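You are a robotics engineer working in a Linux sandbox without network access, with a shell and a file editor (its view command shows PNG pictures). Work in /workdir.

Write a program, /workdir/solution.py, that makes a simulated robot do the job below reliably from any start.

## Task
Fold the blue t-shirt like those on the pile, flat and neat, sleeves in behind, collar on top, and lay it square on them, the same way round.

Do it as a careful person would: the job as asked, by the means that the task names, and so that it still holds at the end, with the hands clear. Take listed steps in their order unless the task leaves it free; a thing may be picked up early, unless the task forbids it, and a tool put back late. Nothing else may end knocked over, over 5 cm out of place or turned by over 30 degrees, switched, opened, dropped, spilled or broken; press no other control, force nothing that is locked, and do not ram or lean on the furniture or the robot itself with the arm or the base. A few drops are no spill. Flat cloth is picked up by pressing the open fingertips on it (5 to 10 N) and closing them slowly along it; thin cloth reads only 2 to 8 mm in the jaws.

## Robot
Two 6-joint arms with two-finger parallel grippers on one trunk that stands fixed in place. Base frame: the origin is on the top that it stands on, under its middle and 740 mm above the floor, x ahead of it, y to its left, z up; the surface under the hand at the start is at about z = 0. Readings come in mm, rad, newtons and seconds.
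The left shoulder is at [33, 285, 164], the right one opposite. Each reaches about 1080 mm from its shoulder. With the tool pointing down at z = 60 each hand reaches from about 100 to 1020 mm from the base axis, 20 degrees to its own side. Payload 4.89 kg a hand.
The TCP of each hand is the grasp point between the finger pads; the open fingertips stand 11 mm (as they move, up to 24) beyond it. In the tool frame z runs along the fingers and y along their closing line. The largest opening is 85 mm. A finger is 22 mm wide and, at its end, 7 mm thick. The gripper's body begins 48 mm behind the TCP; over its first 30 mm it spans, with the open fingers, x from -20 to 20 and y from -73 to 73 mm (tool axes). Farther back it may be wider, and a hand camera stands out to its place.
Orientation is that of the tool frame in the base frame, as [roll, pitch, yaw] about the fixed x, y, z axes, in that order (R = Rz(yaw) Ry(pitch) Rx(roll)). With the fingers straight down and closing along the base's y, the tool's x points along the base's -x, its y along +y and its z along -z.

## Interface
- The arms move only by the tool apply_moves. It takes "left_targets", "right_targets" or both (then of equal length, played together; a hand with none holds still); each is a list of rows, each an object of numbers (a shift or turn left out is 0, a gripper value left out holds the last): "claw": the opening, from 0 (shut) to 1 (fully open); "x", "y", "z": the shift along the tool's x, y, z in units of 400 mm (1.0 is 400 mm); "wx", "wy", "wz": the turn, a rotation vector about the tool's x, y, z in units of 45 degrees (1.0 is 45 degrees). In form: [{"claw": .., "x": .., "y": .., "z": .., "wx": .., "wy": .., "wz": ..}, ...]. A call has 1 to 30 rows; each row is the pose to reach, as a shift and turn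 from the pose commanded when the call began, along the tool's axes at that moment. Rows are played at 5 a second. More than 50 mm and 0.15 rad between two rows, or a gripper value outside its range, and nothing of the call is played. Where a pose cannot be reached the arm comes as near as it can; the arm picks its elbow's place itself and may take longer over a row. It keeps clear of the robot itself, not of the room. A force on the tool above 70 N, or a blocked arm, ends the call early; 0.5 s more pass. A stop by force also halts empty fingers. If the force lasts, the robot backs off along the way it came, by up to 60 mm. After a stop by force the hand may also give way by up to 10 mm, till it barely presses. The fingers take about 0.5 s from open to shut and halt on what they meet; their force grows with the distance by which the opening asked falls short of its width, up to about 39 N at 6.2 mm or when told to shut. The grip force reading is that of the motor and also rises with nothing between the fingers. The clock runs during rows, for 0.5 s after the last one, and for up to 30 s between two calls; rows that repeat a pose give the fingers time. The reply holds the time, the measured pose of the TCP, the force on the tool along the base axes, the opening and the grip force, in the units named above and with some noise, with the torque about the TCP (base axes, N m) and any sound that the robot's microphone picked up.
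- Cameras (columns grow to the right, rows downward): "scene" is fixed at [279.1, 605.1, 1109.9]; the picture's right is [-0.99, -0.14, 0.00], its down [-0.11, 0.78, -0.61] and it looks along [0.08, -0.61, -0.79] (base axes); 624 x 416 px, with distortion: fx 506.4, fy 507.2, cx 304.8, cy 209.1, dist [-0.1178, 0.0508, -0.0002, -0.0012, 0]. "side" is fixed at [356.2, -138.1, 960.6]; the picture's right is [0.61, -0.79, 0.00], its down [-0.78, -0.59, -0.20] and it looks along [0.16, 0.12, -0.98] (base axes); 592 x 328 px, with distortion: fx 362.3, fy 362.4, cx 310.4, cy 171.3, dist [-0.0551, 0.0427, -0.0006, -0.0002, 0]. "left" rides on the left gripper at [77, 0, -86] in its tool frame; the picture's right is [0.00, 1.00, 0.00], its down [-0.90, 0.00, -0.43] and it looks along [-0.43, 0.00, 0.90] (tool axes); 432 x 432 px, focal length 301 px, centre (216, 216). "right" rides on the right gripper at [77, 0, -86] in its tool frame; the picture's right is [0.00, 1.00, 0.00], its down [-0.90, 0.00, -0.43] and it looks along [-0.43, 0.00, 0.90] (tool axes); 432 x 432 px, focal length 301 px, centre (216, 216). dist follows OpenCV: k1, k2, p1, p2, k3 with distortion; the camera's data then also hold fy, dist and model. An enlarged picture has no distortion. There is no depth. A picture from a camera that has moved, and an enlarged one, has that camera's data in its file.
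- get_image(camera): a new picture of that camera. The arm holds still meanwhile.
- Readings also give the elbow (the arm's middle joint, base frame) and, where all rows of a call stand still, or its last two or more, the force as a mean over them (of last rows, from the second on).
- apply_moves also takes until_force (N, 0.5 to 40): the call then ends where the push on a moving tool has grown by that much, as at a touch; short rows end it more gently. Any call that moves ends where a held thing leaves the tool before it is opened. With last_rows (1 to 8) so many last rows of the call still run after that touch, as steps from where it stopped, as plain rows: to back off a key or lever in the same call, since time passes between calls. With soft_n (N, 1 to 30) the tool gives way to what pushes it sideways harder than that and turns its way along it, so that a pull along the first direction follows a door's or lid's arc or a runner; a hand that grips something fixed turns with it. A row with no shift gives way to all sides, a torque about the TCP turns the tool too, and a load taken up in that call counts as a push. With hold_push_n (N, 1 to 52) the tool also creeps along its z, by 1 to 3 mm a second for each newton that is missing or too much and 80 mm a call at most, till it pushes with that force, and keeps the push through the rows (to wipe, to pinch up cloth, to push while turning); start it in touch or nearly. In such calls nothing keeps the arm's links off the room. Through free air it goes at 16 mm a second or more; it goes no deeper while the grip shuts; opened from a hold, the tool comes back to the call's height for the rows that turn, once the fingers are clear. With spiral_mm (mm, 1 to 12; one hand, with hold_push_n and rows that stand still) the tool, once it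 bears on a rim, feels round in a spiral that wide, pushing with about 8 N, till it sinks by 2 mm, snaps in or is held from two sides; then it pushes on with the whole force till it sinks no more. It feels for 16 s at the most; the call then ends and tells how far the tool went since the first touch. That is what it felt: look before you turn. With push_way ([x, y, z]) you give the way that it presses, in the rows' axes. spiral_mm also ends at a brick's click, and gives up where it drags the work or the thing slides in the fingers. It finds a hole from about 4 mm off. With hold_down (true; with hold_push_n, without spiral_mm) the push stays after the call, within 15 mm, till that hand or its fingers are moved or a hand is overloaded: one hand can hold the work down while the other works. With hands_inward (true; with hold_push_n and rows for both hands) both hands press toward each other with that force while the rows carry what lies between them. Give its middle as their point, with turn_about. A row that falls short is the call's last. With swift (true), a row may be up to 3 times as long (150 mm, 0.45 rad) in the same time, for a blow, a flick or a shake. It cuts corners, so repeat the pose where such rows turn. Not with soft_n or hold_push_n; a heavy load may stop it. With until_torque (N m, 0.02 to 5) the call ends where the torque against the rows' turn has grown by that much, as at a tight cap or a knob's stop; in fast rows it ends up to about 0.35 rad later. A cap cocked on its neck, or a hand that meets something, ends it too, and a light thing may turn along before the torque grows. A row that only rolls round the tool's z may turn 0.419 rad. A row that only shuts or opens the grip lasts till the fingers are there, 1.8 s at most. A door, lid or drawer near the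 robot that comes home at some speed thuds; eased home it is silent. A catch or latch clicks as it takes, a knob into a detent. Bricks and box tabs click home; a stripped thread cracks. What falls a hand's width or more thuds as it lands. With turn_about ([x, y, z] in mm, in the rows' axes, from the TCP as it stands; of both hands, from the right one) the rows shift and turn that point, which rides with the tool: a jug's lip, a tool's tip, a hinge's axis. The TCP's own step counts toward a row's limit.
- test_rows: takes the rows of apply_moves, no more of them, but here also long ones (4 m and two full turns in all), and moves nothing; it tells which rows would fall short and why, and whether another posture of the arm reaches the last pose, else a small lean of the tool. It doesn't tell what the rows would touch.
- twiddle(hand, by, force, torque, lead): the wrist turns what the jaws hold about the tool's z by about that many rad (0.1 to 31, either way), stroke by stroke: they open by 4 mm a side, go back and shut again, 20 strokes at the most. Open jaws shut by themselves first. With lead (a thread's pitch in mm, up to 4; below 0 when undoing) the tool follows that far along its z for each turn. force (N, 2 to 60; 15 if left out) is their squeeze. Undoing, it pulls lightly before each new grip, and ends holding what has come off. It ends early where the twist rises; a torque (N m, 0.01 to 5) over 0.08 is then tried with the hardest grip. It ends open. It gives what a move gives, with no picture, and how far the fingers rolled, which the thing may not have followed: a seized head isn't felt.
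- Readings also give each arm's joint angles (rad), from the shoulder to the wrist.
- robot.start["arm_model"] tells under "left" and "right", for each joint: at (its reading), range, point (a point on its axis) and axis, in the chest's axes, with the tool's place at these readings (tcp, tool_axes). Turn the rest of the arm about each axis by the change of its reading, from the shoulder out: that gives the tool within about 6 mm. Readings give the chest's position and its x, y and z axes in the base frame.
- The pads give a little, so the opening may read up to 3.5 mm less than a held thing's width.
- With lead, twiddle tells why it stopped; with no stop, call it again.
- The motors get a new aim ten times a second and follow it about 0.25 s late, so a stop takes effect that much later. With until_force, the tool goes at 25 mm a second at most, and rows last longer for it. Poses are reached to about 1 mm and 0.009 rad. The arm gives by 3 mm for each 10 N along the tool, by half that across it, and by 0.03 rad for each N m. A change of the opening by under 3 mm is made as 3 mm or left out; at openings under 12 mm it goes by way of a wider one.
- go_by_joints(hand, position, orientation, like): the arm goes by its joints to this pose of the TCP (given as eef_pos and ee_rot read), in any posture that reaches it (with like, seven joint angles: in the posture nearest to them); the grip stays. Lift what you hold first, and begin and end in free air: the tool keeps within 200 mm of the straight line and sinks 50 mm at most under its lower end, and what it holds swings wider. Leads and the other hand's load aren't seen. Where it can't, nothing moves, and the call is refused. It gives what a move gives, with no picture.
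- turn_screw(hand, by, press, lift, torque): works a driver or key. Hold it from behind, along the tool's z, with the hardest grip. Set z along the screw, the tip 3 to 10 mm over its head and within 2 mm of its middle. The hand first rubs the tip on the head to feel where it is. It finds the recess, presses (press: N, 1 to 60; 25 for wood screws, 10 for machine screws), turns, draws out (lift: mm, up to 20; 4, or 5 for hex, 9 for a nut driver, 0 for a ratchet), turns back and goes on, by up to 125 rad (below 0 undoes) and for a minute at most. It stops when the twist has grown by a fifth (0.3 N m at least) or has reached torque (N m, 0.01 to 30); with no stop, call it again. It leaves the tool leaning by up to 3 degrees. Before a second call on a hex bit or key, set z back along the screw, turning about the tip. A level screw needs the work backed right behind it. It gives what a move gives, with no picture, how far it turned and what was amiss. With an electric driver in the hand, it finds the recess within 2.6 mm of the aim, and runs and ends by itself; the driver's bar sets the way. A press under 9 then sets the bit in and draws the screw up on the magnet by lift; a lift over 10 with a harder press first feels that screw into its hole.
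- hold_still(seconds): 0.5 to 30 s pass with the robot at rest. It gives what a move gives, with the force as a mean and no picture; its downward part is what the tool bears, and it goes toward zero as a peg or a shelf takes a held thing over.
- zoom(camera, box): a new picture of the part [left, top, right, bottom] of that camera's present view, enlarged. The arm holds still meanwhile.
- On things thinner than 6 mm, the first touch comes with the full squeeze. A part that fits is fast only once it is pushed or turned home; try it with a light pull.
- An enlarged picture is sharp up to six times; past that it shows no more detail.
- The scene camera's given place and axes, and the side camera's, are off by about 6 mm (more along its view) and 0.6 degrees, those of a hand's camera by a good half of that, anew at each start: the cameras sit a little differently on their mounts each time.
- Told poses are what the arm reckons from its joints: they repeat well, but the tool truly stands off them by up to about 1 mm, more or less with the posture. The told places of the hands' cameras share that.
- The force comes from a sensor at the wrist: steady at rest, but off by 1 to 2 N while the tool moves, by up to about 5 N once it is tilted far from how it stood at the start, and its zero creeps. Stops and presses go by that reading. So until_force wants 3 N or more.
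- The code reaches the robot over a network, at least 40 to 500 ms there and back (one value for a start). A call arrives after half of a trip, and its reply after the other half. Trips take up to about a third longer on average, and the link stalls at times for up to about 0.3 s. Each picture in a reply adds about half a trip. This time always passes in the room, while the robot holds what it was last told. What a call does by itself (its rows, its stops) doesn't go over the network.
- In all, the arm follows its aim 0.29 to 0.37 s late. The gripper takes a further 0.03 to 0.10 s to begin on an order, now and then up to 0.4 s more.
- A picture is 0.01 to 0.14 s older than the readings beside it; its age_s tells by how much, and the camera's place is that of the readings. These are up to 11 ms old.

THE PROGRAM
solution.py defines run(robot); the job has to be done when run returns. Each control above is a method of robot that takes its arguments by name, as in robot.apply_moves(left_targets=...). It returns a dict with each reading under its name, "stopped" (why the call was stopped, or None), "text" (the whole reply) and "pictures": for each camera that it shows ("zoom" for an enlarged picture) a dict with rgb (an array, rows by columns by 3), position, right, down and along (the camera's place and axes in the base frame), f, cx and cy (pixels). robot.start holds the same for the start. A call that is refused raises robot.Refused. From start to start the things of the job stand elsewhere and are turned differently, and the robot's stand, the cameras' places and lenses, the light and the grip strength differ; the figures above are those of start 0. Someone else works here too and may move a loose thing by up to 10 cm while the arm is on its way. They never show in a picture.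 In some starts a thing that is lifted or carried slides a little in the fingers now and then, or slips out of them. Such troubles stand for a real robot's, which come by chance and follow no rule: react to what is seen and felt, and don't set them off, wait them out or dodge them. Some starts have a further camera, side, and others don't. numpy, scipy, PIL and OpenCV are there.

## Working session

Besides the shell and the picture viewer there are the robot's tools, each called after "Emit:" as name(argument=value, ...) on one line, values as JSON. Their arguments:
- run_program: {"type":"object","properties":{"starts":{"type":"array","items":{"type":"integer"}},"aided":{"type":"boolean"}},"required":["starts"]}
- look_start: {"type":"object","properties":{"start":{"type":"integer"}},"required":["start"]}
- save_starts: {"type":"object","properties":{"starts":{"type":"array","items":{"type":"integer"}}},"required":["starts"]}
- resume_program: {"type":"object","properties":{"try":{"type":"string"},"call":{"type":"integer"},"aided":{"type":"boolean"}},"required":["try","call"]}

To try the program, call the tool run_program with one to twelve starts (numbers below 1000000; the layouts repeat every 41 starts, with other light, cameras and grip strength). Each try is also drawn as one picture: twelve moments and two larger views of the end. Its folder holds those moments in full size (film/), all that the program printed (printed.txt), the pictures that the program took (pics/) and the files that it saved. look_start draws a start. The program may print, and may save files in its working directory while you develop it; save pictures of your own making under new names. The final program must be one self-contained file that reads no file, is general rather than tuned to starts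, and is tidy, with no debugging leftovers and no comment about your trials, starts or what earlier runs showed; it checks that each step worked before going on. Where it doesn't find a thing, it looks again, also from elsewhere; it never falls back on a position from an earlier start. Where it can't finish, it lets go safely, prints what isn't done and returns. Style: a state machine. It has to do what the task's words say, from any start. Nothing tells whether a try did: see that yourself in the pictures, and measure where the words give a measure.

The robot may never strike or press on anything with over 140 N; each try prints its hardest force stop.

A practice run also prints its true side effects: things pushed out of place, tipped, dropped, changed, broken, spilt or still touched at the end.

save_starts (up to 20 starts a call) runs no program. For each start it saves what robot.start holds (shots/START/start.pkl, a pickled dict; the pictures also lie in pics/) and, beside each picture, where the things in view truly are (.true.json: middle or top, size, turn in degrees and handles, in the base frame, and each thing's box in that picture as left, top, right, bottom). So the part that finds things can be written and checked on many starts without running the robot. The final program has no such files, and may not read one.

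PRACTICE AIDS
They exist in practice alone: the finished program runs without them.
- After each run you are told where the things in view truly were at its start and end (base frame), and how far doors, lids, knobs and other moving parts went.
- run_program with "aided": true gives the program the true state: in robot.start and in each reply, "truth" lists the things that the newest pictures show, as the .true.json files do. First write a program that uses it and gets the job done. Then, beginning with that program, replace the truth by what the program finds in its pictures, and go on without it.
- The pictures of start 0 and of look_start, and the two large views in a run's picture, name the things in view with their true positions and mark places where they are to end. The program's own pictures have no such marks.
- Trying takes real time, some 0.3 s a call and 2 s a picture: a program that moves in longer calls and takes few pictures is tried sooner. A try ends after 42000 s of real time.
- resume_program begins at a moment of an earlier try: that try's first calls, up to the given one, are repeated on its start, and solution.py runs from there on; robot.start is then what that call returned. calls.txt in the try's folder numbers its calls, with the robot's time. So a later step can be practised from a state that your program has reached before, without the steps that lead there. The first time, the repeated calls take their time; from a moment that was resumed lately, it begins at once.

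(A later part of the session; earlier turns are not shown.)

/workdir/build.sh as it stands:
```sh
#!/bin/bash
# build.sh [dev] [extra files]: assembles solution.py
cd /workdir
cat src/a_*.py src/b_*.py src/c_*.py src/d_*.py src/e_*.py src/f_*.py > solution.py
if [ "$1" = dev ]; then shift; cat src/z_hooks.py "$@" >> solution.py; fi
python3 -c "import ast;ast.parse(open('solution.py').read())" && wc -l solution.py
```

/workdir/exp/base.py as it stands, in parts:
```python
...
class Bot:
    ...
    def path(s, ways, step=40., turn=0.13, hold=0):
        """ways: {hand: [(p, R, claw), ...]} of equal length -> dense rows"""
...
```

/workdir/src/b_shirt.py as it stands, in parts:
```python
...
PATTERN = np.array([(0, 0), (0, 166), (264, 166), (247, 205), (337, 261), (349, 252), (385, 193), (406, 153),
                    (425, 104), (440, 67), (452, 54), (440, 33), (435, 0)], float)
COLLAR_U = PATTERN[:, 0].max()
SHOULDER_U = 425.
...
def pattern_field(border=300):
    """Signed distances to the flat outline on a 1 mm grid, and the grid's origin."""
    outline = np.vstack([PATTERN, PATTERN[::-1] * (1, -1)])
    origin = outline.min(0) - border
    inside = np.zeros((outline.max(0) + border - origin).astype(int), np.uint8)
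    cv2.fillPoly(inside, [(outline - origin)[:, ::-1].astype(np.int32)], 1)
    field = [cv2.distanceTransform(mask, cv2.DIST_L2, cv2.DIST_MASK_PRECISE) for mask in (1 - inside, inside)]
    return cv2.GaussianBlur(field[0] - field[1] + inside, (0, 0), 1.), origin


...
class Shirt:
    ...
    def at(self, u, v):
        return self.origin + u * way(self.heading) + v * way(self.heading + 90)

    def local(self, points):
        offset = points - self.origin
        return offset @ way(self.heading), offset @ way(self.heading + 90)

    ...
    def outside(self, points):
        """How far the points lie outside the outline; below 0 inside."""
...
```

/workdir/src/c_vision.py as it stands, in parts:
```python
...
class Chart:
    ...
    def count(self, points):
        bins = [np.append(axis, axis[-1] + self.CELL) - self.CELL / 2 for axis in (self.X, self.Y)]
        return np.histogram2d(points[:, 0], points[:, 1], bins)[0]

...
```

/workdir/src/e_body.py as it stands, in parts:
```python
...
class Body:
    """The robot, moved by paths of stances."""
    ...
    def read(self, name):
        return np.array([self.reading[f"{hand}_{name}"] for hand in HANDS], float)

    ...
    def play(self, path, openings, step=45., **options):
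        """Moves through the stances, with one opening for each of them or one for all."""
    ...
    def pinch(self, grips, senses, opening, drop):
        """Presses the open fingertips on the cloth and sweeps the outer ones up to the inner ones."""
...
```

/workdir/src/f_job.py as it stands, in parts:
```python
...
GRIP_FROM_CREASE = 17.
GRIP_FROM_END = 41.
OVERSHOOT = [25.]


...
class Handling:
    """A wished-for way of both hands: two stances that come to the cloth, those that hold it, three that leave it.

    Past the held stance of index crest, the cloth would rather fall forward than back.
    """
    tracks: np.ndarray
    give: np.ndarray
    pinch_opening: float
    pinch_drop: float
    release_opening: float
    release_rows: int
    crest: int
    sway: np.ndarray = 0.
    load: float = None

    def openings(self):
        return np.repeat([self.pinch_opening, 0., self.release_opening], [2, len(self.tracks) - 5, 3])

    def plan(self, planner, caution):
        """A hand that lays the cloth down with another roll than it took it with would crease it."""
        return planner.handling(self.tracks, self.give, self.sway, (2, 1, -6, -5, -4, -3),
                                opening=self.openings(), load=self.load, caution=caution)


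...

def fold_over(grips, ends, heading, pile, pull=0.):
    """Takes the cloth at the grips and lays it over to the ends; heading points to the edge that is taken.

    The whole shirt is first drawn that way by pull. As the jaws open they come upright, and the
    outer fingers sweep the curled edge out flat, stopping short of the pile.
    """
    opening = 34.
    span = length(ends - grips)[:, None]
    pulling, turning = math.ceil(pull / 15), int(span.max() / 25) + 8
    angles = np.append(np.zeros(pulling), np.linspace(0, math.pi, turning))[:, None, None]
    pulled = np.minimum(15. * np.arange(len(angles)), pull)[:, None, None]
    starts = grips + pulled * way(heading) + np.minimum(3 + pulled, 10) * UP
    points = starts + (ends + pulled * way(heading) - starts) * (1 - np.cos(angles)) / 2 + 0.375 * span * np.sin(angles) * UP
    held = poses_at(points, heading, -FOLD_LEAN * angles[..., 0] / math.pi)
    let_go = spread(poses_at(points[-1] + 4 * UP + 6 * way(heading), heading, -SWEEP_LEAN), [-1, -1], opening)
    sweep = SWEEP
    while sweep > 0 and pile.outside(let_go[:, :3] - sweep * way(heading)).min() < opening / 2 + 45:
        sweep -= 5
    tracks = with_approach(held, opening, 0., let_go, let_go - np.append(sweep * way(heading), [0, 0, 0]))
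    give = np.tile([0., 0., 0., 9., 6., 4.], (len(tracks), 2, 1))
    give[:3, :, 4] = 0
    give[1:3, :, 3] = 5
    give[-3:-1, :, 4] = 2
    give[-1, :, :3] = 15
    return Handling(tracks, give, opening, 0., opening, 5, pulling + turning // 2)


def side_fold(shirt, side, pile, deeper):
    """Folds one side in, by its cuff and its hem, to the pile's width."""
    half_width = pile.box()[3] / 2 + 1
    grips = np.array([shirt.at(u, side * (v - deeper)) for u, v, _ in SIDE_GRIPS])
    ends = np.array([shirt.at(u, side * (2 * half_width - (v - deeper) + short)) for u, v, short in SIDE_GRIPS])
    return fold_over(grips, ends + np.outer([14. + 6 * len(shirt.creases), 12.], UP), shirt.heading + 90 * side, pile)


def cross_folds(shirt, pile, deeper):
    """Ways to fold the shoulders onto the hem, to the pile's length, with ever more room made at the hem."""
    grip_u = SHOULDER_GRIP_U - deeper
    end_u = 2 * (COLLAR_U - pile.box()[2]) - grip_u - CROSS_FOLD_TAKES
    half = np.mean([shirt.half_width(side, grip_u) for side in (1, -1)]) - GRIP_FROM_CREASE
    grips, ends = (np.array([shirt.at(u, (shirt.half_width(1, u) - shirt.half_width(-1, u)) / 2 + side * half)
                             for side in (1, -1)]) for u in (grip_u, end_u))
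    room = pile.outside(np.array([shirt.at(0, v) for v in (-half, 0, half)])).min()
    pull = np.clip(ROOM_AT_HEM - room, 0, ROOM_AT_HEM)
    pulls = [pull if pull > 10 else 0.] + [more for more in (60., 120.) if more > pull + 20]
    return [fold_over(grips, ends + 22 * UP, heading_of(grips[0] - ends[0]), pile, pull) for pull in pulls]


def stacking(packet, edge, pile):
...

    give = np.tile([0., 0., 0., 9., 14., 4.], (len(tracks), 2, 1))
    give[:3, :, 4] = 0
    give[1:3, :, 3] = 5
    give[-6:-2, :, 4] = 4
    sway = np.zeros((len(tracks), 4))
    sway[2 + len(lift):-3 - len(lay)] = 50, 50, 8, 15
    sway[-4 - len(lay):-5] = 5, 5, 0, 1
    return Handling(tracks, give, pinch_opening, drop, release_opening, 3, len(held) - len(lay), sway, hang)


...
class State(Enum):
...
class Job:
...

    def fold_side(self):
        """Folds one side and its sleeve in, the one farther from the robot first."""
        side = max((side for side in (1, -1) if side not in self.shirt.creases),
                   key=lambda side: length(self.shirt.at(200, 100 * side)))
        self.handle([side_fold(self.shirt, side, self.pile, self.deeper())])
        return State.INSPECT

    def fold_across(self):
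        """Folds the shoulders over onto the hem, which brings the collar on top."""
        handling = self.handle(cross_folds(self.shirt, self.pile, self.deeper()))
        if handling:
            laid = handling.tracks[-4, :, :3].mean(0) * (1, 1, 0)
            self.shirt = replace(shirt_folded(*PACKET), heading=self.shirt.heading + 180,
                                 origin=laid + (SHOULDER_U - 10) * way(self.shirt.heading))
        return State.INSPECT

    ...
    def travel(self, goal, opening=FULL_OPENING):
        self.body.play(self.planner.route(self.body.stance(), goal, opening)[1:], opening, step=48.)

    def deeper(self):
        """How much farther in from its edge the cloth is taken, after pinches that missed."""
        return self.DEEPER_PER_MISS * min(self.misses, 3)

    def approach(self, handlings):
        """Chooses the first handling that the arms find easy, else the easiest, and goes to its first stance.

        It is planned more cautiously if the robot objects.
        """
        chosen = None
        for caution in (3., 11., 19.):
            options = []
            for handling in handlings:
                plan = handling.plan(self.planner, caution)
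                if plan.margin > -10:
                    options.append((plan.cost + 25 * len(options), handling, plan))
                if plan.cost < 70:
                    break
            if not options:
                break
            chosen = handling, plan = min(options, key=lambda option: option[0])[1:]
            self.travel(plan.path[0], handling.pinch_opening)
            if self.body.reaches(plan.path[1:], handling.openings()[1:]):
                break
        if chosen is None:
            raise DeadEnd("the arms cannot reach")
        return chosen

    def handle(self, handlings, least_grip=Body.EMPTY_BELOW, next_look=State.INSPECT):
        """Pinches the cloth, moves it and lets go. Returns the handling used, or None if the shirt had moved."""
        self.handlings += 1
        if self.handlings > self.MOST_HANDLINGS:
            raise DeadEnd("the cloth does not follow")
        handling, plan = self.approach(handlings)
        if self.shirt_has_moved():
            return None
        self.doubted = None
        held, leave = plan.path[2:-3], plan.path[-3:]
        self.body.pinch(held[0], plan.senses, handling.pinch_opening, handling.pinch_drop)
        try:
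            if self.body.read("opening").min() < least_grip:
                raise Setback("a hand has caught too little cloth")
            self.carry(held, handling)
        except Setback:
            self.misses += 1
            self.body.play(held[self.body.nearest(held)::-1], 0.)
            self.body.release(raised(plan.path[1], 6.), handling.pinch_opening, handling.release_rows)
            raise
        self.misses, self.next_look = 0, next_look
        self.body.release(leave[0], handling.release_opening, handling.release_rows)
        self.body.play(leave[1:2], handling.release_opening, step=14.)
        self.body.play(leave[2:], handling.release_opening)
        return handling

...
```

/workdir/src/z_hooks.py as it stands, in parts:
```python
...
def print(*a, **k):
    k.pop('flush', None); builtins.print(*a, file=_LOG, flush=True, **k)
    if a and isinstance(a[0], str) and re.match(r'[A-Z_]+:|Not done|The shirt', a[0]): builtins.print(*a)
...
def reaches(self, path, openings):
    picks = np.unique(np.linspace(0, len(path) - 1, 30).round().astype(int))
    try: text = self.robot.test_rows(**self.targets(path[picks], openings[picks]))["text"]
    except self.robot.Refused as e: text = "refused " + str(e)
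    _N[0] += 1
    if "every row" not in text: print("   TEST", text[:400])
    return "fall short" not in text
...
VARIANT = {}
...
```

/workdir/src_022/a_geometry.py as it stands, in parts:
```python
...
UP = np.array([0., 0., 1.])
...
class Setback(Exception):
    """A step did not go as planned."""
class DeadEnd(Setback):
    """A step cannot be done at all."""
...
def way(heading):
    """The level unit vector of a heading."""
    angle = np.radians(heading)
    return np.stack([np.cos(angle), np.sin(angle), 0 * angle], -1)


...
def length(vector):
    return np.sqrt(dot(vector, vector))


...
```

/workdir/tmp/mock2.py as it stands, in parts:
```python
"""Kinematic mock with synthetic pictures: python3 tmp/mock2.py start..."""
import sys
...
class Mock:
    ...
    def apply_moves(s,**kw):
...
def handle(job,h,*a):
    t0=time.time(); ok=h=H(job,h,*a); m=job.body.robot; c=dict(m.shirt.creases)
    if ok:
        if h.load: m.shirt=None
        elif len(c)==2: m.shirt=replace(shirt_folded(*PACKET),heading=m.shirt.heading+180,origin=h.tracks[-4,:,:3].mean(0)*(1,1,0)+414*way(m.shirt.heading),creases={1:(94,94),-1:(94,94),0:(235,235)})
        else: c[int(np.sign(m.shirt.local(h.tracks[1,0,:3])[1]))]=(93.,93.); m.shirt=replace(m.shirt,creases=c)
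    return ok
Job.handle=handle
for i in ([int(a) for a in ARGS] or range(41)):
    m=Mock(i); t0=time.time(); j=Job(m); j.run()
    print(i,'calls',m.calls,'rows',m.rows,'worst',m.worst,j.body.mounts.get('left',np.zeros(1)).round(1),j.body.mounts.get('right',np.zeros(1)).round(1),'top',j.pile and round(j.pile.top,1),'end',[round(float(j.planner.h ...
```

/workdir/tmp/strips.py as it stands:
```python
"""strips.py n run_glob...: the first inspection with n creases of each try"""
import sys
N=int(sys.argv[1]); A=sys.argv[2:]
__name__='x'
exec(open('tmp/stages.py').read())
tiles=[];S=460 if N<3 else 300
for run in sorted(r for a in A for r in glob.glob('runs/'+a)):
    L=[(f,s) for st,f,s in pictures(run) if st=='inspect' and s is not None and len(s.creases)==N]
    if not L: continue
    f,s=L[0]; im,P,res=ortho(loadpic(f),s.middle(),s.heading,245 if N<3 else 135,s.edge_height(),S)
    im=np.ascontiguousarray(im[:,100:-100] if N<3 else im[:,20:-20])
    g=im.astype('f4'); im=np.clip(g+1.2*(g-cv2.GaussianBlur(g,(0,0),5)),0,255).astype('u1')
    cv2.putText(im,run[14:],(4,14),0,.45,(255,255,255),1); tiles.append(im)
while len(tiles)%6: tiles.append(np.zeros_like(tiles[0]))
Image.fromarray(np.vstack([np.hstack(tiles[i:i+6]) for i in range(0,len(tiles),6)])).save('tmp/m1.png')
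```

View /workdir/tmp/f023.png

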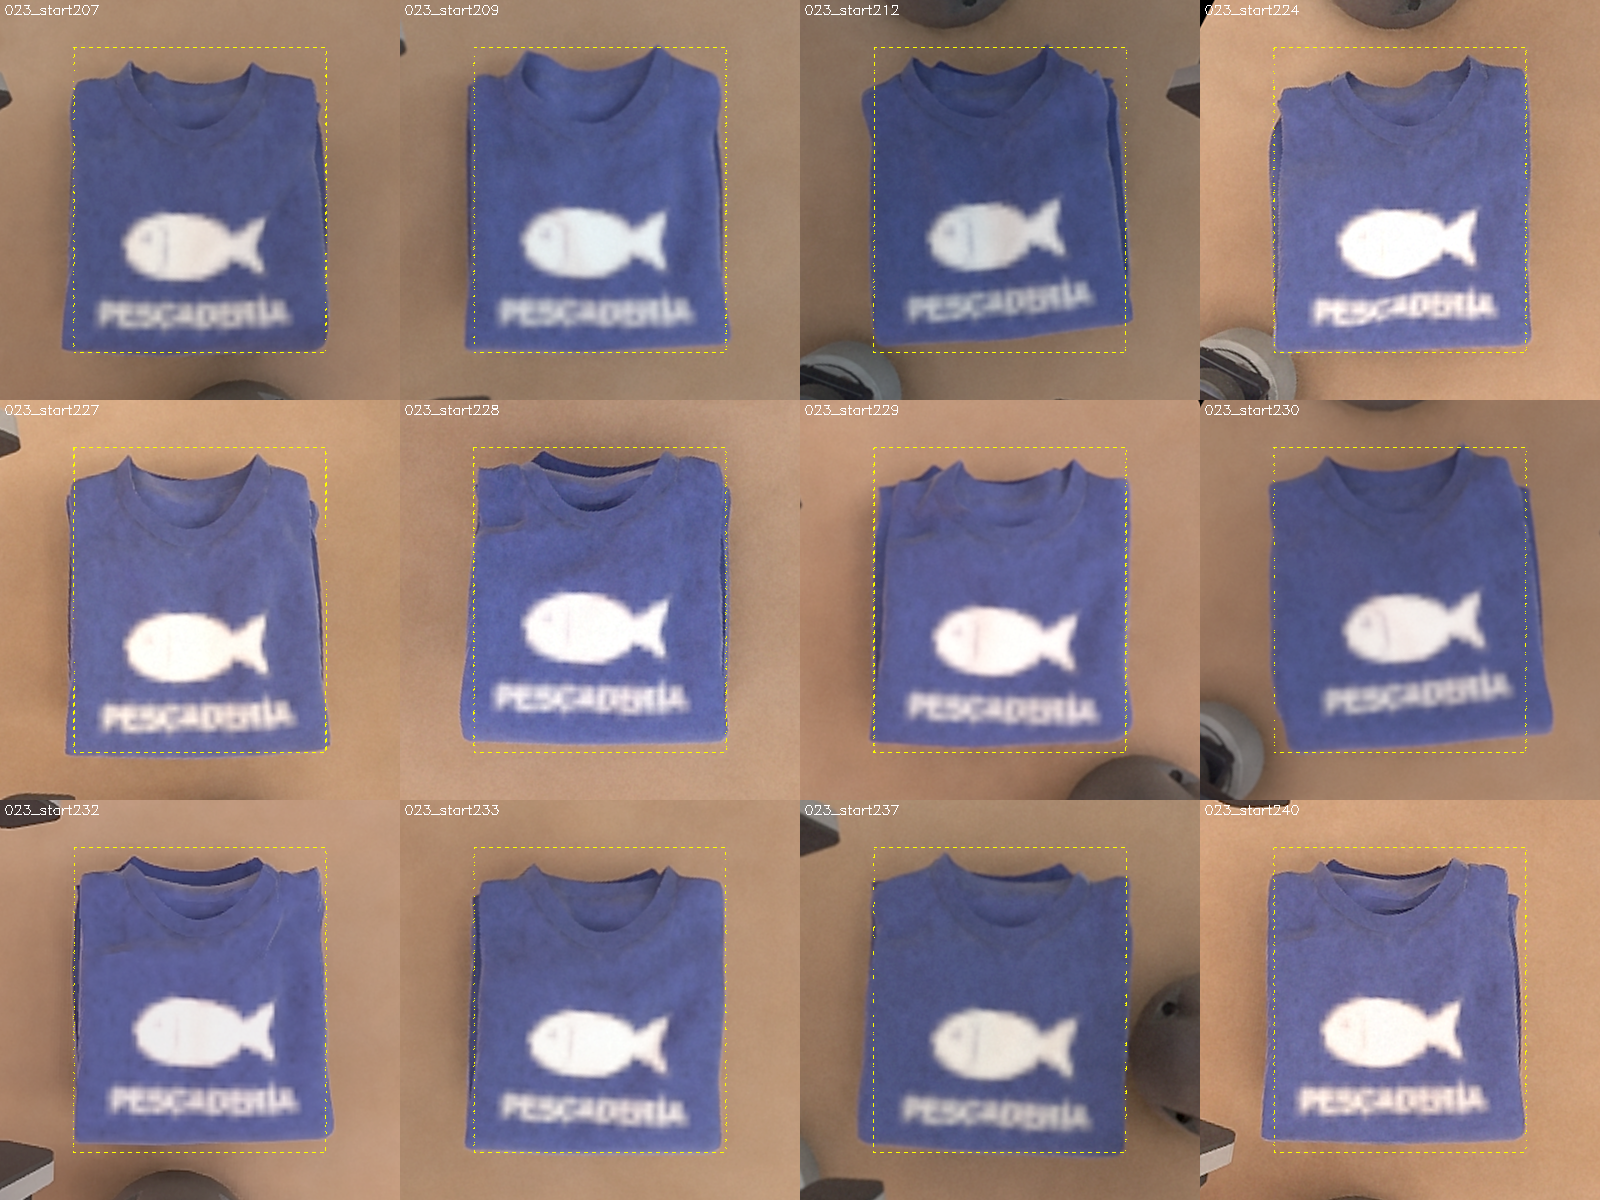

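```bash
cd /workdir && python3 - <<'E'
from PIL import Image
import glob,numpy as np,cv2
T=[]
for s in (209,229,207,230,212,233):
    im=np.array(Image.open(sorted(glob.glob(f'runs/023_start{s}/film/*'))[-1]).convert('RGB')).astype(int)
    m=((im[...,2]>im[...,0]*1.35+4)&(im[...,2]>im[...,1]*1.35+4)).astype('u1'); n,l,st,c=cv2.connectedComponentsWithStats(cv2.morphologyEx(m,cv2.MORPH_OPEN,np.ones((5,5))))
    k=1+st[1:,4].argmax(); x,y=c[k]; r=max(st[k,2],st[k,3])*.6
    T.append(np.array(Image.fromarray((255*(im/255)**.65).astype('u1')).crop((int(x-r),int(y-r*.8),int(x+r),int(y+r*.8))).resize((480,384),Image.BICUBIC)))
    cv2.putText(T[-1],str(s),(4,16),0,.6,(255,255,0),1)
Image.fromarray(np.vstack([np.hstack(T[:3]),np.hstack(T[3:])])).save('tmp/m2.png')
E
python3 tmp/strips.py 2 '023_start230' '023_start212' 023_start224 023_start237 023_start227 023_start209; cp tmp/m1.png tmp/m3.png;  python3 tmp/strips.py 3 '023_start230' '023_start212' 023_start224 023_start237 023_start227 023_start209; python3 -c "
from PIL import Image; import numpy as np
Image.fromarray(np.vstack([np.array(Image.open('tmp/m3.png')),np.array(Image.open('tmp/m1.png'))])).save('tmp/m3.png')"
```

```text
Traceback (most recent call last):
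  File "<stdin>", line 7, in <module>
ValueError: attempt to get argmax of an empty sequence
```

View /workdir/tmp/m2.png

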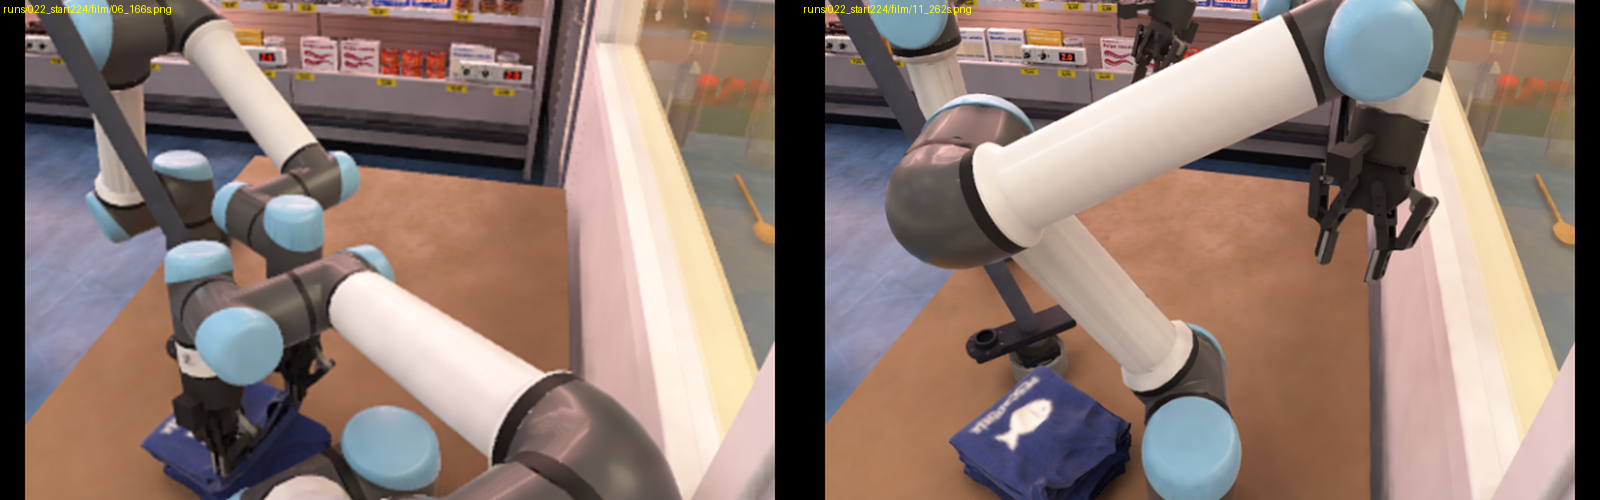

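View /workdir/tmp/m3.png

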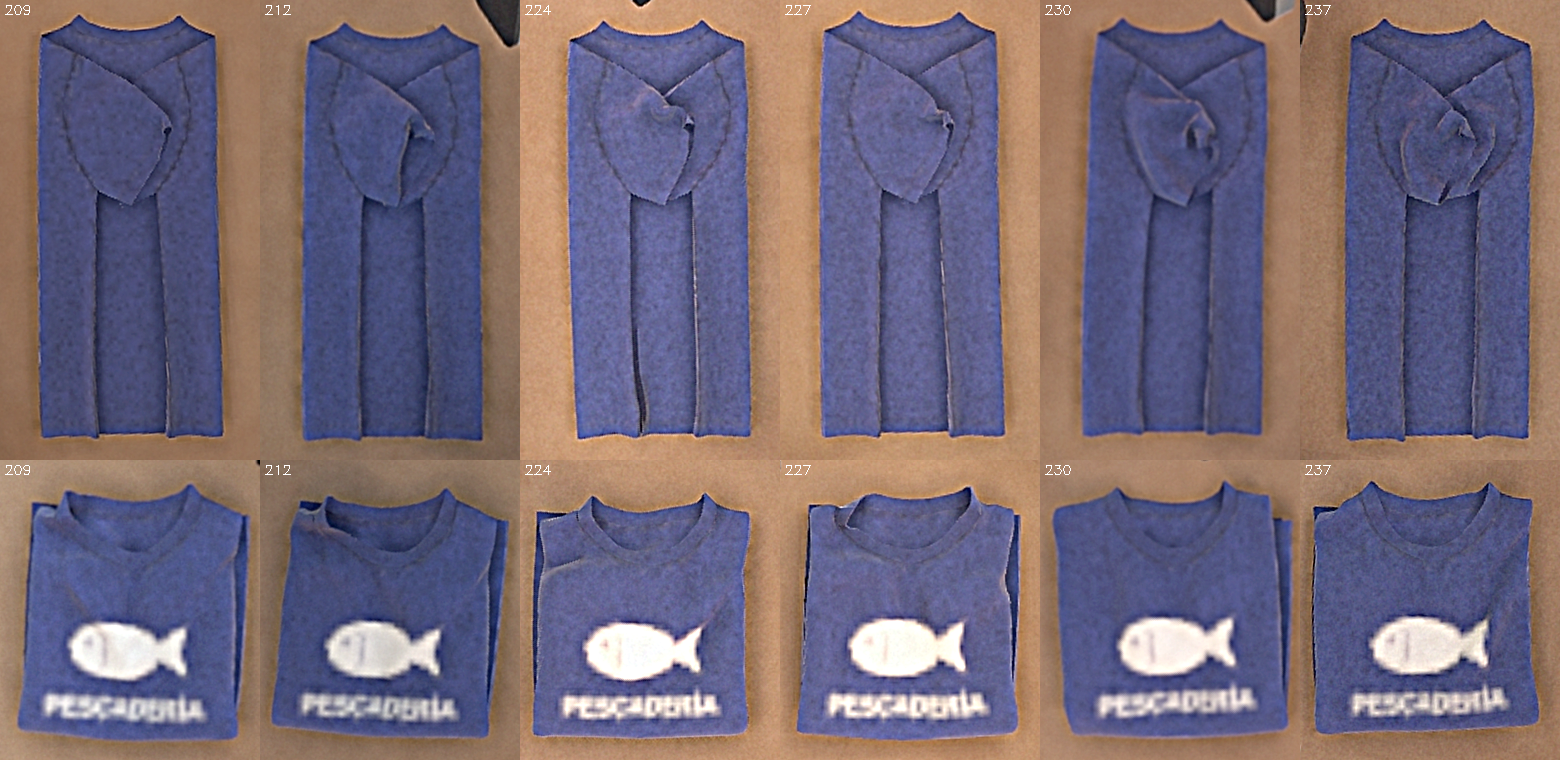

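```bash
cd /workdir && python3 tmp/strips.py 3 '022_*' 023_start207 023_start228 023_start229 023_start232 023_start233 023_start240; cat > tmp/ends.py <<'E'
from PIL import Image
import glob,sys,numpy as np,cv2
T=[]
for run in sorted(r for a in sys.argv[1:] for r in glob.glob('runs/'+a)):
    im=np.array(Image.open(sorted(glob.glob(run+'/film/*'))[-1]).convert('RGB')).astype(int)
    m=((im[...,2]>im[...,0]*1.12+3)&(im[...,2]>im[...,1]*1.3+3)).astype('u1'); n,l,st,c=cv2.connectedComponentsWithStats(cv2.morphologyEx(m,cv2.MORPH_OPEN,np.ones((3,3))))
    if n<2: print('none',run); continue
    k=1+st[1:,4].argmax(); x,y=c[k]; r=max(st[k,2],st[k,3],60)*.65
    T.append(np.array(Image.fromarray((255*(im/255)**.65).astype('u1')).crop((int(x-r),int(y-r*.75),int(x+r),int(y+r*.75))).resize((360,270),Image.BICUBIC)))
    cv2.putText(T[-1],run[14:],(4,16),0,.6,(255,255,0),1)
while len(T)%4: T.append(T[0]*0)
Image.fromarray(np.vstack([np.hstack(T[i:i+4]) for i in range(0,len(T),4)])).save('tmp/m2.png')
E
python3 tmp/ends.py 023_start209 023_start229 023_start224 023_start212
```

```text
none runs/023_start212
none runs/023_start229
```

View /workdir/tmp/m1.png

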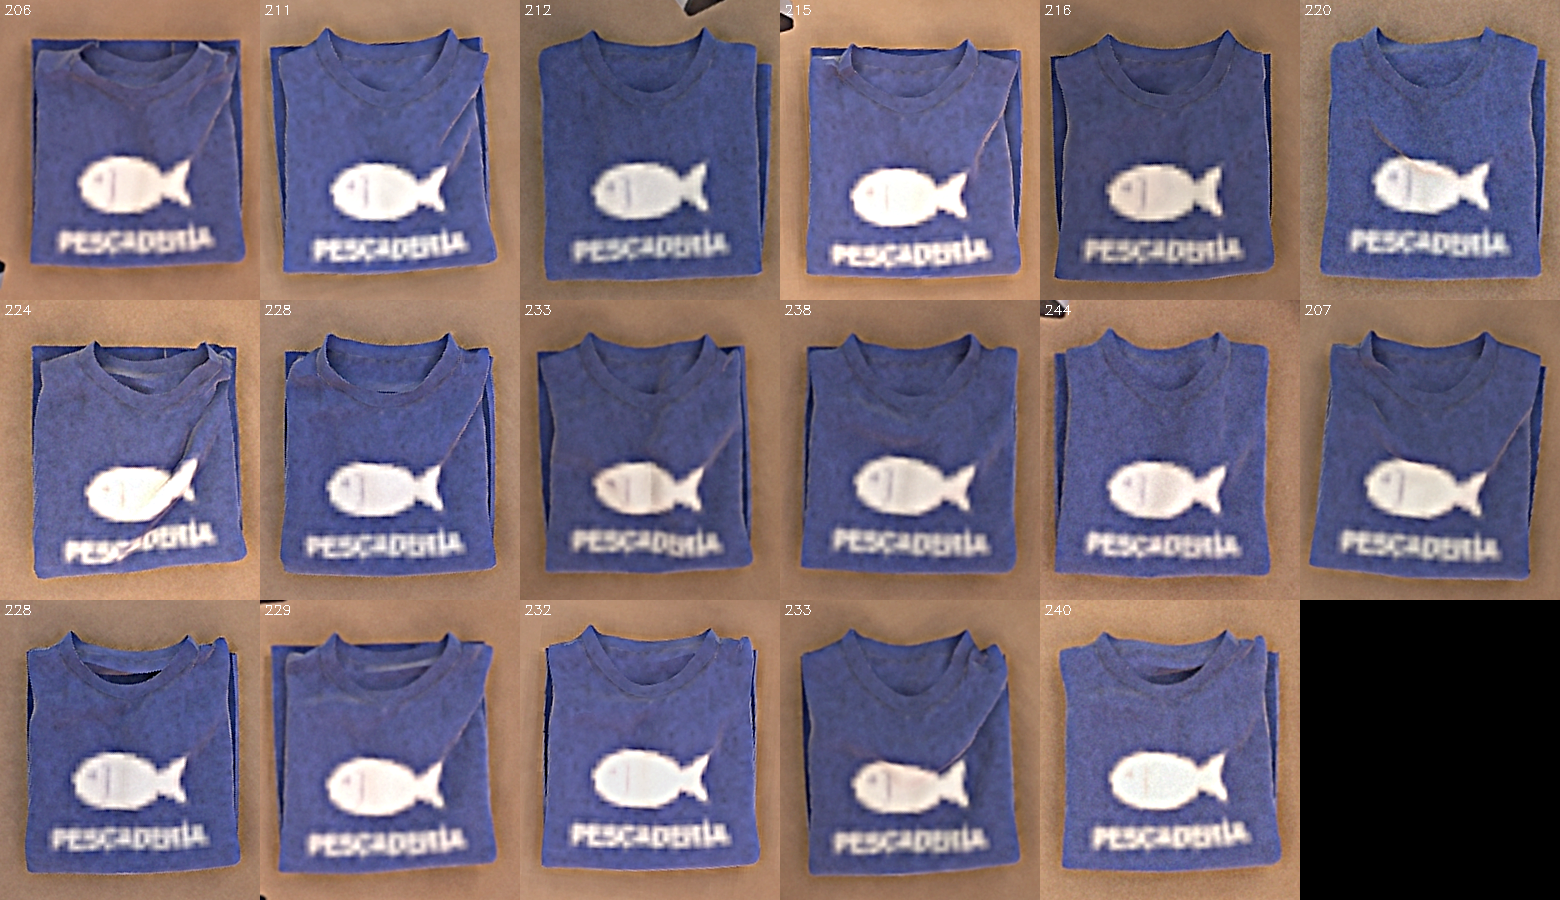

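View /workdir/tmp/m2.png

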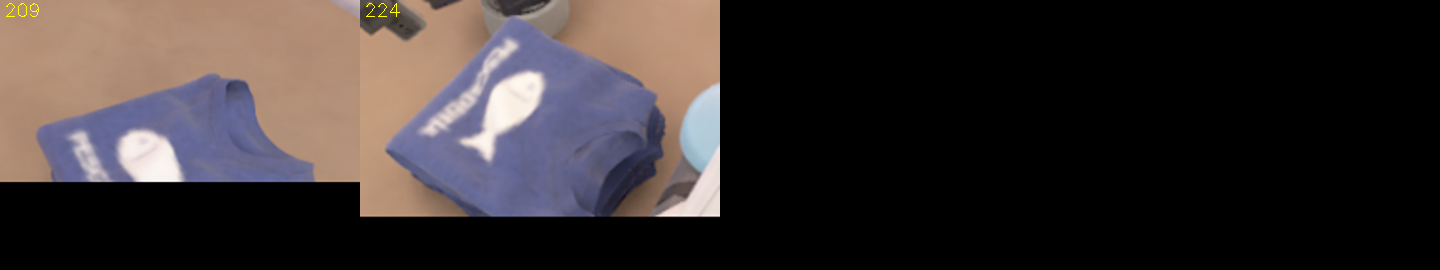

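```bash
cd /workdir && cp -r src src_023 && python3 - <<'E'
def sub(f,a,b):
    s=open(f).read(); assert s.count(a)>=1,(f,a); open(f,'w').write(s.replace(a,b))
J='src/f_job.py'; B='src/b_shirt.py'
sub(B,"COLLAR_U = PATTERN","OUTLINE = np.vstack([PATTERN, PATTERN[::-1] * (1, -1)])\nCOLLAR_U = PATTERN")
sub(B,"""    outline = np.vstack([PATTERN, PATTERN[::-1] * (1, -1)])
    origin = outline.min(0) - border
    inside = np.zeros((outline.max(0) + border - origin).astype(int), np.uint8)
    cv2.fillPoly(inside, [(outline - origin)""","""    origin = OUTLINE.min(0) - border
    inside = np.zeros((OUTLINE.max(0) + border - origin).astype(int), np.uint8)
    cv2.fillPoly(inside, [(OUTLINE - origin)""")
sub(B,"""    def local(self, points):""","""    def corners(self):
        return self.at(OUTLINE[:, :1], OUTLINE[:, 1:])

    def local(self, points):""")
sub(J,"""    Past the held stance of index crest, the cloth would rather fall forward than back.
""","""    Past the held stance of index crest, the cloth would rather fall forward than back. burden is
    what speaks against this way, besides the cost of its plan.
""")
sub(J,"    crest: int\n","    crest: int\n    burden: float = 0.\n")
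sub(J,"    def plan(self, planner, caution):","    def plan(self, planner, caution=CAUTIONS[0]):")
sub(J,"GRIP_FROM_END = 41.\n","GRIP_FROM_END = 41.\nCAUTIONS = (3., 11., 19.)\n")
sub(J,"pulling + turning // 2)","pulling + turning // 2, 0.5 * pull)")
sub(J,"len(held) - len(lay), sway, hang)","len(held) - len(lay), sway=sway, load=hang)")
sub(J,"def fold_over(grips, ends, heading, pile, pull=0.):","def fold_over(grips, ends, heading, pile, pull, pinch_roll):")
sub(J,"""stopping short of the pile.
""","""stopping short of the pile. pinch_roll is the
    leeway of the hands' roll as they pinch.
""")
sub(J,"""    give[1:3, :, 3] = 5
    give[-3:-1""","""    give[1:3, :, 3] = pinch_roll
    give[-3:-1""")
sub(J,"def side_fold(shirt, side, pile, deeper):","def side_fold(shirt, side, pile, deeper=0., pull=0.):")
sub(J,"""    return fold_over(grips, ends + np.outer([14. + 6 * len(shirt.creases), 12.], UP), shirt.heading + 90 * side, pile)""",
"""    ends += np.outer([14. + 6 * len(shirt.creases), 12.], UP)
    return fold_over(grips, ends, shirt.heading + 90 * side, pile, pull, 2.)""")
sub(J,"pile, pull) for pull in pulls]","pile, pull, 5.) for pull in pulls]")
s=open(J).read(); a=s.index("    def fold_side(self):"); b=s.index("    def fold_across(self):")
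s=s[:a]+'''    def fold_side(self):
        """Folds one side and its sleeve in. The first such fold may draw the shirt to where the second is easier."""
        sides = sorted({1, -1} - set(self.shirt.creases), key=lambda side: -length(self.shirt.at(200, 100 * side)))
        first, handlings = len(sides) == 2, []
        for pull, side in itertools.product((0., 35., 70., 105.) if first else (0.,), sides):
            drawn = replace(self.shirt, origin=self.shirt.at(0, side * pull))
            if pull and self.pile.outside(drawn.corners()).min() < 15:
                continue
            handlings.append(side_fold(self.shirt, side, self.pile, self.deeper(), pull))
            if first:
                handlings[-1].burden += side_fold(drawn, -side, self.pile).plan(self.planner).cost + 5 * sides.index(side)
        self.handle(handlings)
        return State.INSPECT

'''+s[b:]
a=s.index("    def approach(self, handlings):"); b=s.index("    def handle(self")
s=s[:a]+'''    def easiest(self, handlings, caution):
        """The handling that comes easiest to the arms, and its plan; None if they can do none."""
        best, least = None, math.inf
        for handling in sorted(handlings, key=lambda handling: handling.burden):
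            if handling.burden < least:
                plan = handling.plan(self.planner, caution)
                if plan.margin > -10 and plan.cost + handling.burden < least:
                    best, least = (handling, plan), plan.cost + handling.burden
        return best

    def approach(self, handlings):
        """Chooses a handling and goes to its first stance; plans more cautiously if the robot objects."""
        chosen = None
        for caution in CAUTIONS:
            found = self.easiest(handlings, caution)
            if found is None:
                break
            handling, plan = chosen = found
            self.travel(plan.path[0], handling.pinch_opening)
            if self.body.reaches(plan.path[1:], handling.openings()[1:]):
                break
        if chosen is None:
            raise DeadEnd("the arms cannot reach")
        return chosen

'''+s[b:]
open(J,'w').write(s)
sub('tmp/mock2.py',"Job.handle=handle\n","""Job.handle=handle
EA=Job.easiest
def easiest(job,hs,c):
    t0=time.time(); h,p=r=EA(job,hs,c); pull=round(((h.tracks[2:-3,0,:3]-h.tracks[2,0,:3])@way(h.tracks[2,0,5])).max()) if not h.load else 0; a=p.path[2:-3]
    if pull>5 or p.cost>100 or np.abs(a[0,:,3]).max()>5: print('    ',len(job.shirt.creases),'option',[x is h for x in hs].index(True),'pull',pull,f'cost {p.cost:.0f}+{h.burden:.0f} m {p.margin:.0f} r0',a[0,:,3].round(),f'{time.time()-t0:.0f}s')
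    return r
Job.easiest=easiest
""")
sub('tmp/mock2.py',"m.shirt=replace(m.shirt,creases=c)","m.shirt=replace(m.shirt,creases=c,origin=m.shirt.origin+way(h.tracks[2,0,5])*((h.tracks[2:-3,0,:3]-h.tracks[2,0,:3])@way(h.tracks[2,0,5])).max())")
E
export OMP_NUM_THREADS=1; (python3 tmp/mock2.py $(seq 0 2 40) > tmp/mA.txt 2>&1 &  python3 tmp/mock2.py $(seq 1 2 39) > tmp/mB.txt 2>&1; wait); cat tmp/mA.txt tmp/mB.txt | sed -e 's/\[[-0-9. ]*\] \[[-0-9. ]*\] top.*\]//' | grep -v "^The shirt lies" | awk '/^ /{p=1;print;next} /^[0-9]/{if(p)print;p=0;next} {print}'
```

```text
     2 option 0 pull 0 cost 36+0 m 10 r0 [-6. -7.] 2s
0 calls 83 rows 482 worst (6, 'Ltwist', 54)  10s
     0 option 2 pull 35 cost 0+18 m 24 r0 [0. 0.] 0s
     2 option 0 pull 0 cost 48+0 m 9 r0 [ 1. -9.] 2s
     3 option 0 pull 0 cost 130+0 m 9 r0 [-2.  0.] 7s
2 calls 83 rows 462 worst (6, 'pair:w2-w3', 53)  17s
     2 option 2 pull 120 cost 28+60 m 10 r0 [-2.  1.] 4s
4 calls 84 rows 484 worst (10, 'Lfar', 82)  12s
     2 option 1 pull 60 cost 37+30 m 9 r0 [-3.  0.] 4s
6 calls 83 rows 493 worst (8, 'pair:w3-w2', 60)  13s
     2 option 0 pull 0 cost 46+0 m 10 r0 [-9.  5.] 3s
8 calls 82 rows 458 worst (9, 'pair:cam-cam', 53)  12s
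     2 option 0 pull 0 cost 51+0 m 9 r0 [-6. -7.] 2s
     3 option 0 pull 0 cost 138+0 m 9 r0 [-1. -0.] 9s
10 calls 83 rows 465 worst (6, 'Ltwist', 54)  18s
     2 option 0 pull 20 cost 37+10 m 9 r0 [-8. -4.] 2s
12 calls 83 rows 475 worst (7, 'pair:w3-w2', 77)  12s
     2 option 0 pull 0 cost 49+0 m 9 r0 [-8.  7.] 3s
14 calls 80 rows 442 worst (9, 'pair:cam-cam', 51)  12s
     2 option 2 pull 120 cost 28+60 m 10 r0 [-2.  1.] 4s
16 calls 84 rows 477 worst (9, 'pair:w3-w2', 60)  13s
     2 option 0 pull 52 cost 50+26 m 10 r0 [-10.  -3.] 3s
18 calls 83 rows 466 worst (3, 'Rnear', 38)  14s
     2 option 0 pull 0 cost 27+0 m 9 r0 [-6. -7.] 1s
20 calls 83 rows 473 worst (8, 'pair:w2-w3', 54)  9s
     0 option 3 pull 35 cost 0+22 m 24 r0 [0. 0.] 5s
     2 option 1 pull 60 cost 68+30 m 9 r0 [-10.   4.] 3s
22 calls 82 rows 460 worst (6, 'pair:w3-w2', 75)  18s
     0 option 2 pull 35 cost 0+23 m 23 r0 [0. 0.] 0s
     2 option 0 pull 65 cost 37+33 m 9 r0 [-7. -4.] 3s
24 calls 82 rows 458 worst (5, 'Rnear', 38)  12s
     2 option 0 pull 12 cost 47+6 m 9 r0 [-7. -6.] 3s
26 calls 83 rows 466 worst (7, 'pair:w2-w3', 53)  11s
     1 option 0 pull 0 cost 18+0 m 9 r0 [5. 0.] 1s
     2 option 0 pull 22 cost 330+11 m 6 r0 [ 9. -6.] 18s
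28 calls 80 rows 475 worst (-12, 'Lwall:fore', 1)  32s
     2 option 2 pull 120 cost 32+60 m 10 r0 [-2.  1.] 3s
30 calls 84 rows 473 worst (9, 'pair:w3-w2', 60)  12s
     0 option 4 pull 70 cost 53+156 m 10 r0 [6. 0.] 8s
     1 option 0 pull 0 cost 116+0 m 9 r0 [13.  0.] 0s
     2 option 0 pull 0 cost 96+0 m 9 r0 [17.  0.] 7s
     3 option 0 pull 0 cost 112+0 m 9 r0 [-11.  11.] 2s
32 calls 82 rows 440 worst (2, 'pair:shoulder-cam', 53)  36s
     2 option 1 pull 60 cost 17+30 m 9 r0 [-2. -5.] 3s
34 calls 80 rows 469 worst (7, 'pair:w2-w3', 54)  10s
     2 option 2 pull 120 cost 32+60 m 10 r0 [-2.  1.] 4s
36 calls 83 rows 471 worst (10, 'Lfar', 81)  12s
     2 option 0 pull 0 cost 51+0 m 8 r0 [-10.  -3.] 2s
38 calls 83 rows 472 worst (7, 'pair:w2-w3', 54)  11s
     2 option 0 pull 0 cost 34+0 m 10 r0 [-9. -4.] 2s
40 calls 83 rows 479 worst (6, 'Ltwist', 53)  11s
     2 option 0 pull 36 cost 21+18 m 9 r0 [-7. -4.] 2s
1 calls 82 rows 470 worst (6, 'pair:w2-w3', 53)  10s
     2 option 0 pull 18 cost 17+9 m 10 r0 [-6. -6.] 1s
3 calls 82 rows 471 worst (6, 'pair:w2-w3', 53)  8s
     2 option 0 pull 0 cost 32+0 m 10 r0 [-5. -7.] 2s
5 calls 83 rows 465 worst (7, 'pair:w2-w3', 53)  10s
     0 option 4 pull 70 cost 0+35 m 10 r0 [ 0. -0.] 0s
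     2 option 1 pull 60 cost 17+30 m 10 r0 [-0. -2.] 7s
     3 option 0 pull 0 cost 401+0 m 7 r0 [-11.   5.] 8s
7 calls 87 rows 472 worst (-13, 'Rwall:fore', 1)  26s
     2 option 0 pull 27 cost 50+14 m 9 r0 [-7. -7.] 3s
9 calls 82 rows 470 worst (7, 'pair:w2-w3', 53)  12s
     1 option 0 pull 0 cost 28+0 m 9 r0 [6. 0.] 0s
     2 option 0 pull 14 cost 101+7 m 8 r0 [-11.  -1.] 15s
11 calls 81 rows 514 worst (-34, 'Lwall:fore', 1)  28s
     2 option 0 pull 0 cost 18+0 m 10 r0 [-6. -6.] 1s
13 calls 83 rows 475 worst (7, 'pair:w2-w3', 54)  9s
     2 option 0 pull 0 cost 15+0 m 10 r0 [-3. -6.] 1s
17 calls 81 rows 439 worst (6, 'pair:w2-w3', 52)  10s
     0 option 2 pull 35 cost 145+112 m 5 r0 [ 3. -0.] 32s
     2 option 2 pull 120 cost 45+60 m 10 r0 [-1. -0.] 11s
     3 option 0 pull 0 cost 243+0 m 9 r0 [-13.   1.] 9s
19 calls 81 rows 465 worst (-29, 'Rwall:fore', 1)  65s
     2 option 0 pull 0 cost 17+0 m 10 r0 [-4. -6.] 1s
21 calls 83 rows 477 worst (6, 'pair:w2-w3', 54)  9s
     3 option 0 pull 0 cost 108+0 m 10 r0 [-9.  5.] 4s
23 calls 79 rows 443 worst (-28, 'Lwall:fore', 1)  16s
     0 option 6 pull 105 cost 0+52 m 11 r0 [0. 0.] 4s
     2 option 1 pull 60 cost 11+30 m 10 r0 [ 0. -2.] 6s
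     3 option 0 pull 0 cost 446+0 m 8 r0 [-16.  -7.] 9s
25 calls 82 rows 473 worst (-18, 'Rwall:fore', 1)  41s
     0 option 2 pull 35 cost 0+18 m 24 r0 [0. 0.] 0s
     2 option 0 pull 0 cost 51+0 m 8 r0 [-5. -6.] 2s
     3 option 0 pull 0 cost 228+0 m 7 r0 [-0. -1.] 9s
27 calls 83 rows 464 worst (4, 'pair:w3-w2', 77)  20s
     2 option 1 pull 60 cost 41+30 m 10 r0 [-8. -5.] 3s
29 calls 83 rows 477 worst (7, 'pair:w2-w3', 53)  11s
     2 option 0 pull 0 cost 40+0 m 10 r0 [-10.  -3.] 3s
31 calls 83 rows 472 worst (7, 'pair:w2-w3', 54)  12s
     2 option 0 pull 35 cost 35+18 m 9 r0 [-7. -6.] 2s
33 calls 82 rows 473 worst (8, 'pair:w2-w3', 54)  10s
     2 option 2 pull 120 cost 28+60 m 10 r0 [-2.  1.] 3s
35 calls 84 rows 481 worst (9, 'pair:w3-w2', 77)  12s
     2 option 0 pull 0 cost 57+0 m 9 r0 [-11.   3.] 2s
     3 option 0 pull 0 cost 174+0 m 8 r0 [-1. -0.] 9s
37 calls 81 rows 459 worst (8, 'pair:cam-cam', 74)  18s
     2 option 0 pull 0 cost 39+0 m 10 r0 [ -4. -10.] 2s
39 calls 82 rows 465 worst (6, 'Ltwist', 53)  10s
```

```bash
cd /workdir && cat > src/y_variant.py <<'E'
def choose(key): return {5938: dict(miss=1), 5988: dict(slip=(1, .35)), 5362: dict(slip=(3, .8)), 5313: dict(slip=(4, .4))}.get(key, {})
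_pinch = Body.pinch
def pinch(self, grips, senses, opening, drop):
    if VARIANT.pop("miss", 0):
        grips = grips.copy(); grips[0, :3] += 45 * senses[0] * way(grips[0, 5]); print("   INJECT miss")
    _pinch(self, grips, senses, opening, drop)
Body.pinch = pinch
_carry2 = Job.carry
def carry2(self, held, handling):
    if VARIANT.get("slip", (0,))[0] == self.handlings:
        at = int(VARIANT.pop("slip")[1] * len(held)); body = self.body; play = body.play
        def faulty(path, openings, **k):
            hit = [i for i, p in enumerate(path) if np.allclose(p, held[at])]
            if not hit: return play(path, openings, **k)
            del body.play; play(path[:hit[0] + 1], openings, **k); print("   INJECT slip")
            self.body.robot.apply_moves(left_targets=[{"claw": .5}] * 5); body.reading = self.body.robot.apply_moves(left_targets=[{"claw": .5, "z": -.1}] * 3 + [{"claw": 0, "z": -.1}] * 4)
            raise Setback("a move was stopped: slipped")
        body.play = faulty
    return _carry2(self, held, handling)
Job.carry = carry2
E
./build.sh dev src/y_variant.py
```

```text
1322 solution.py
```

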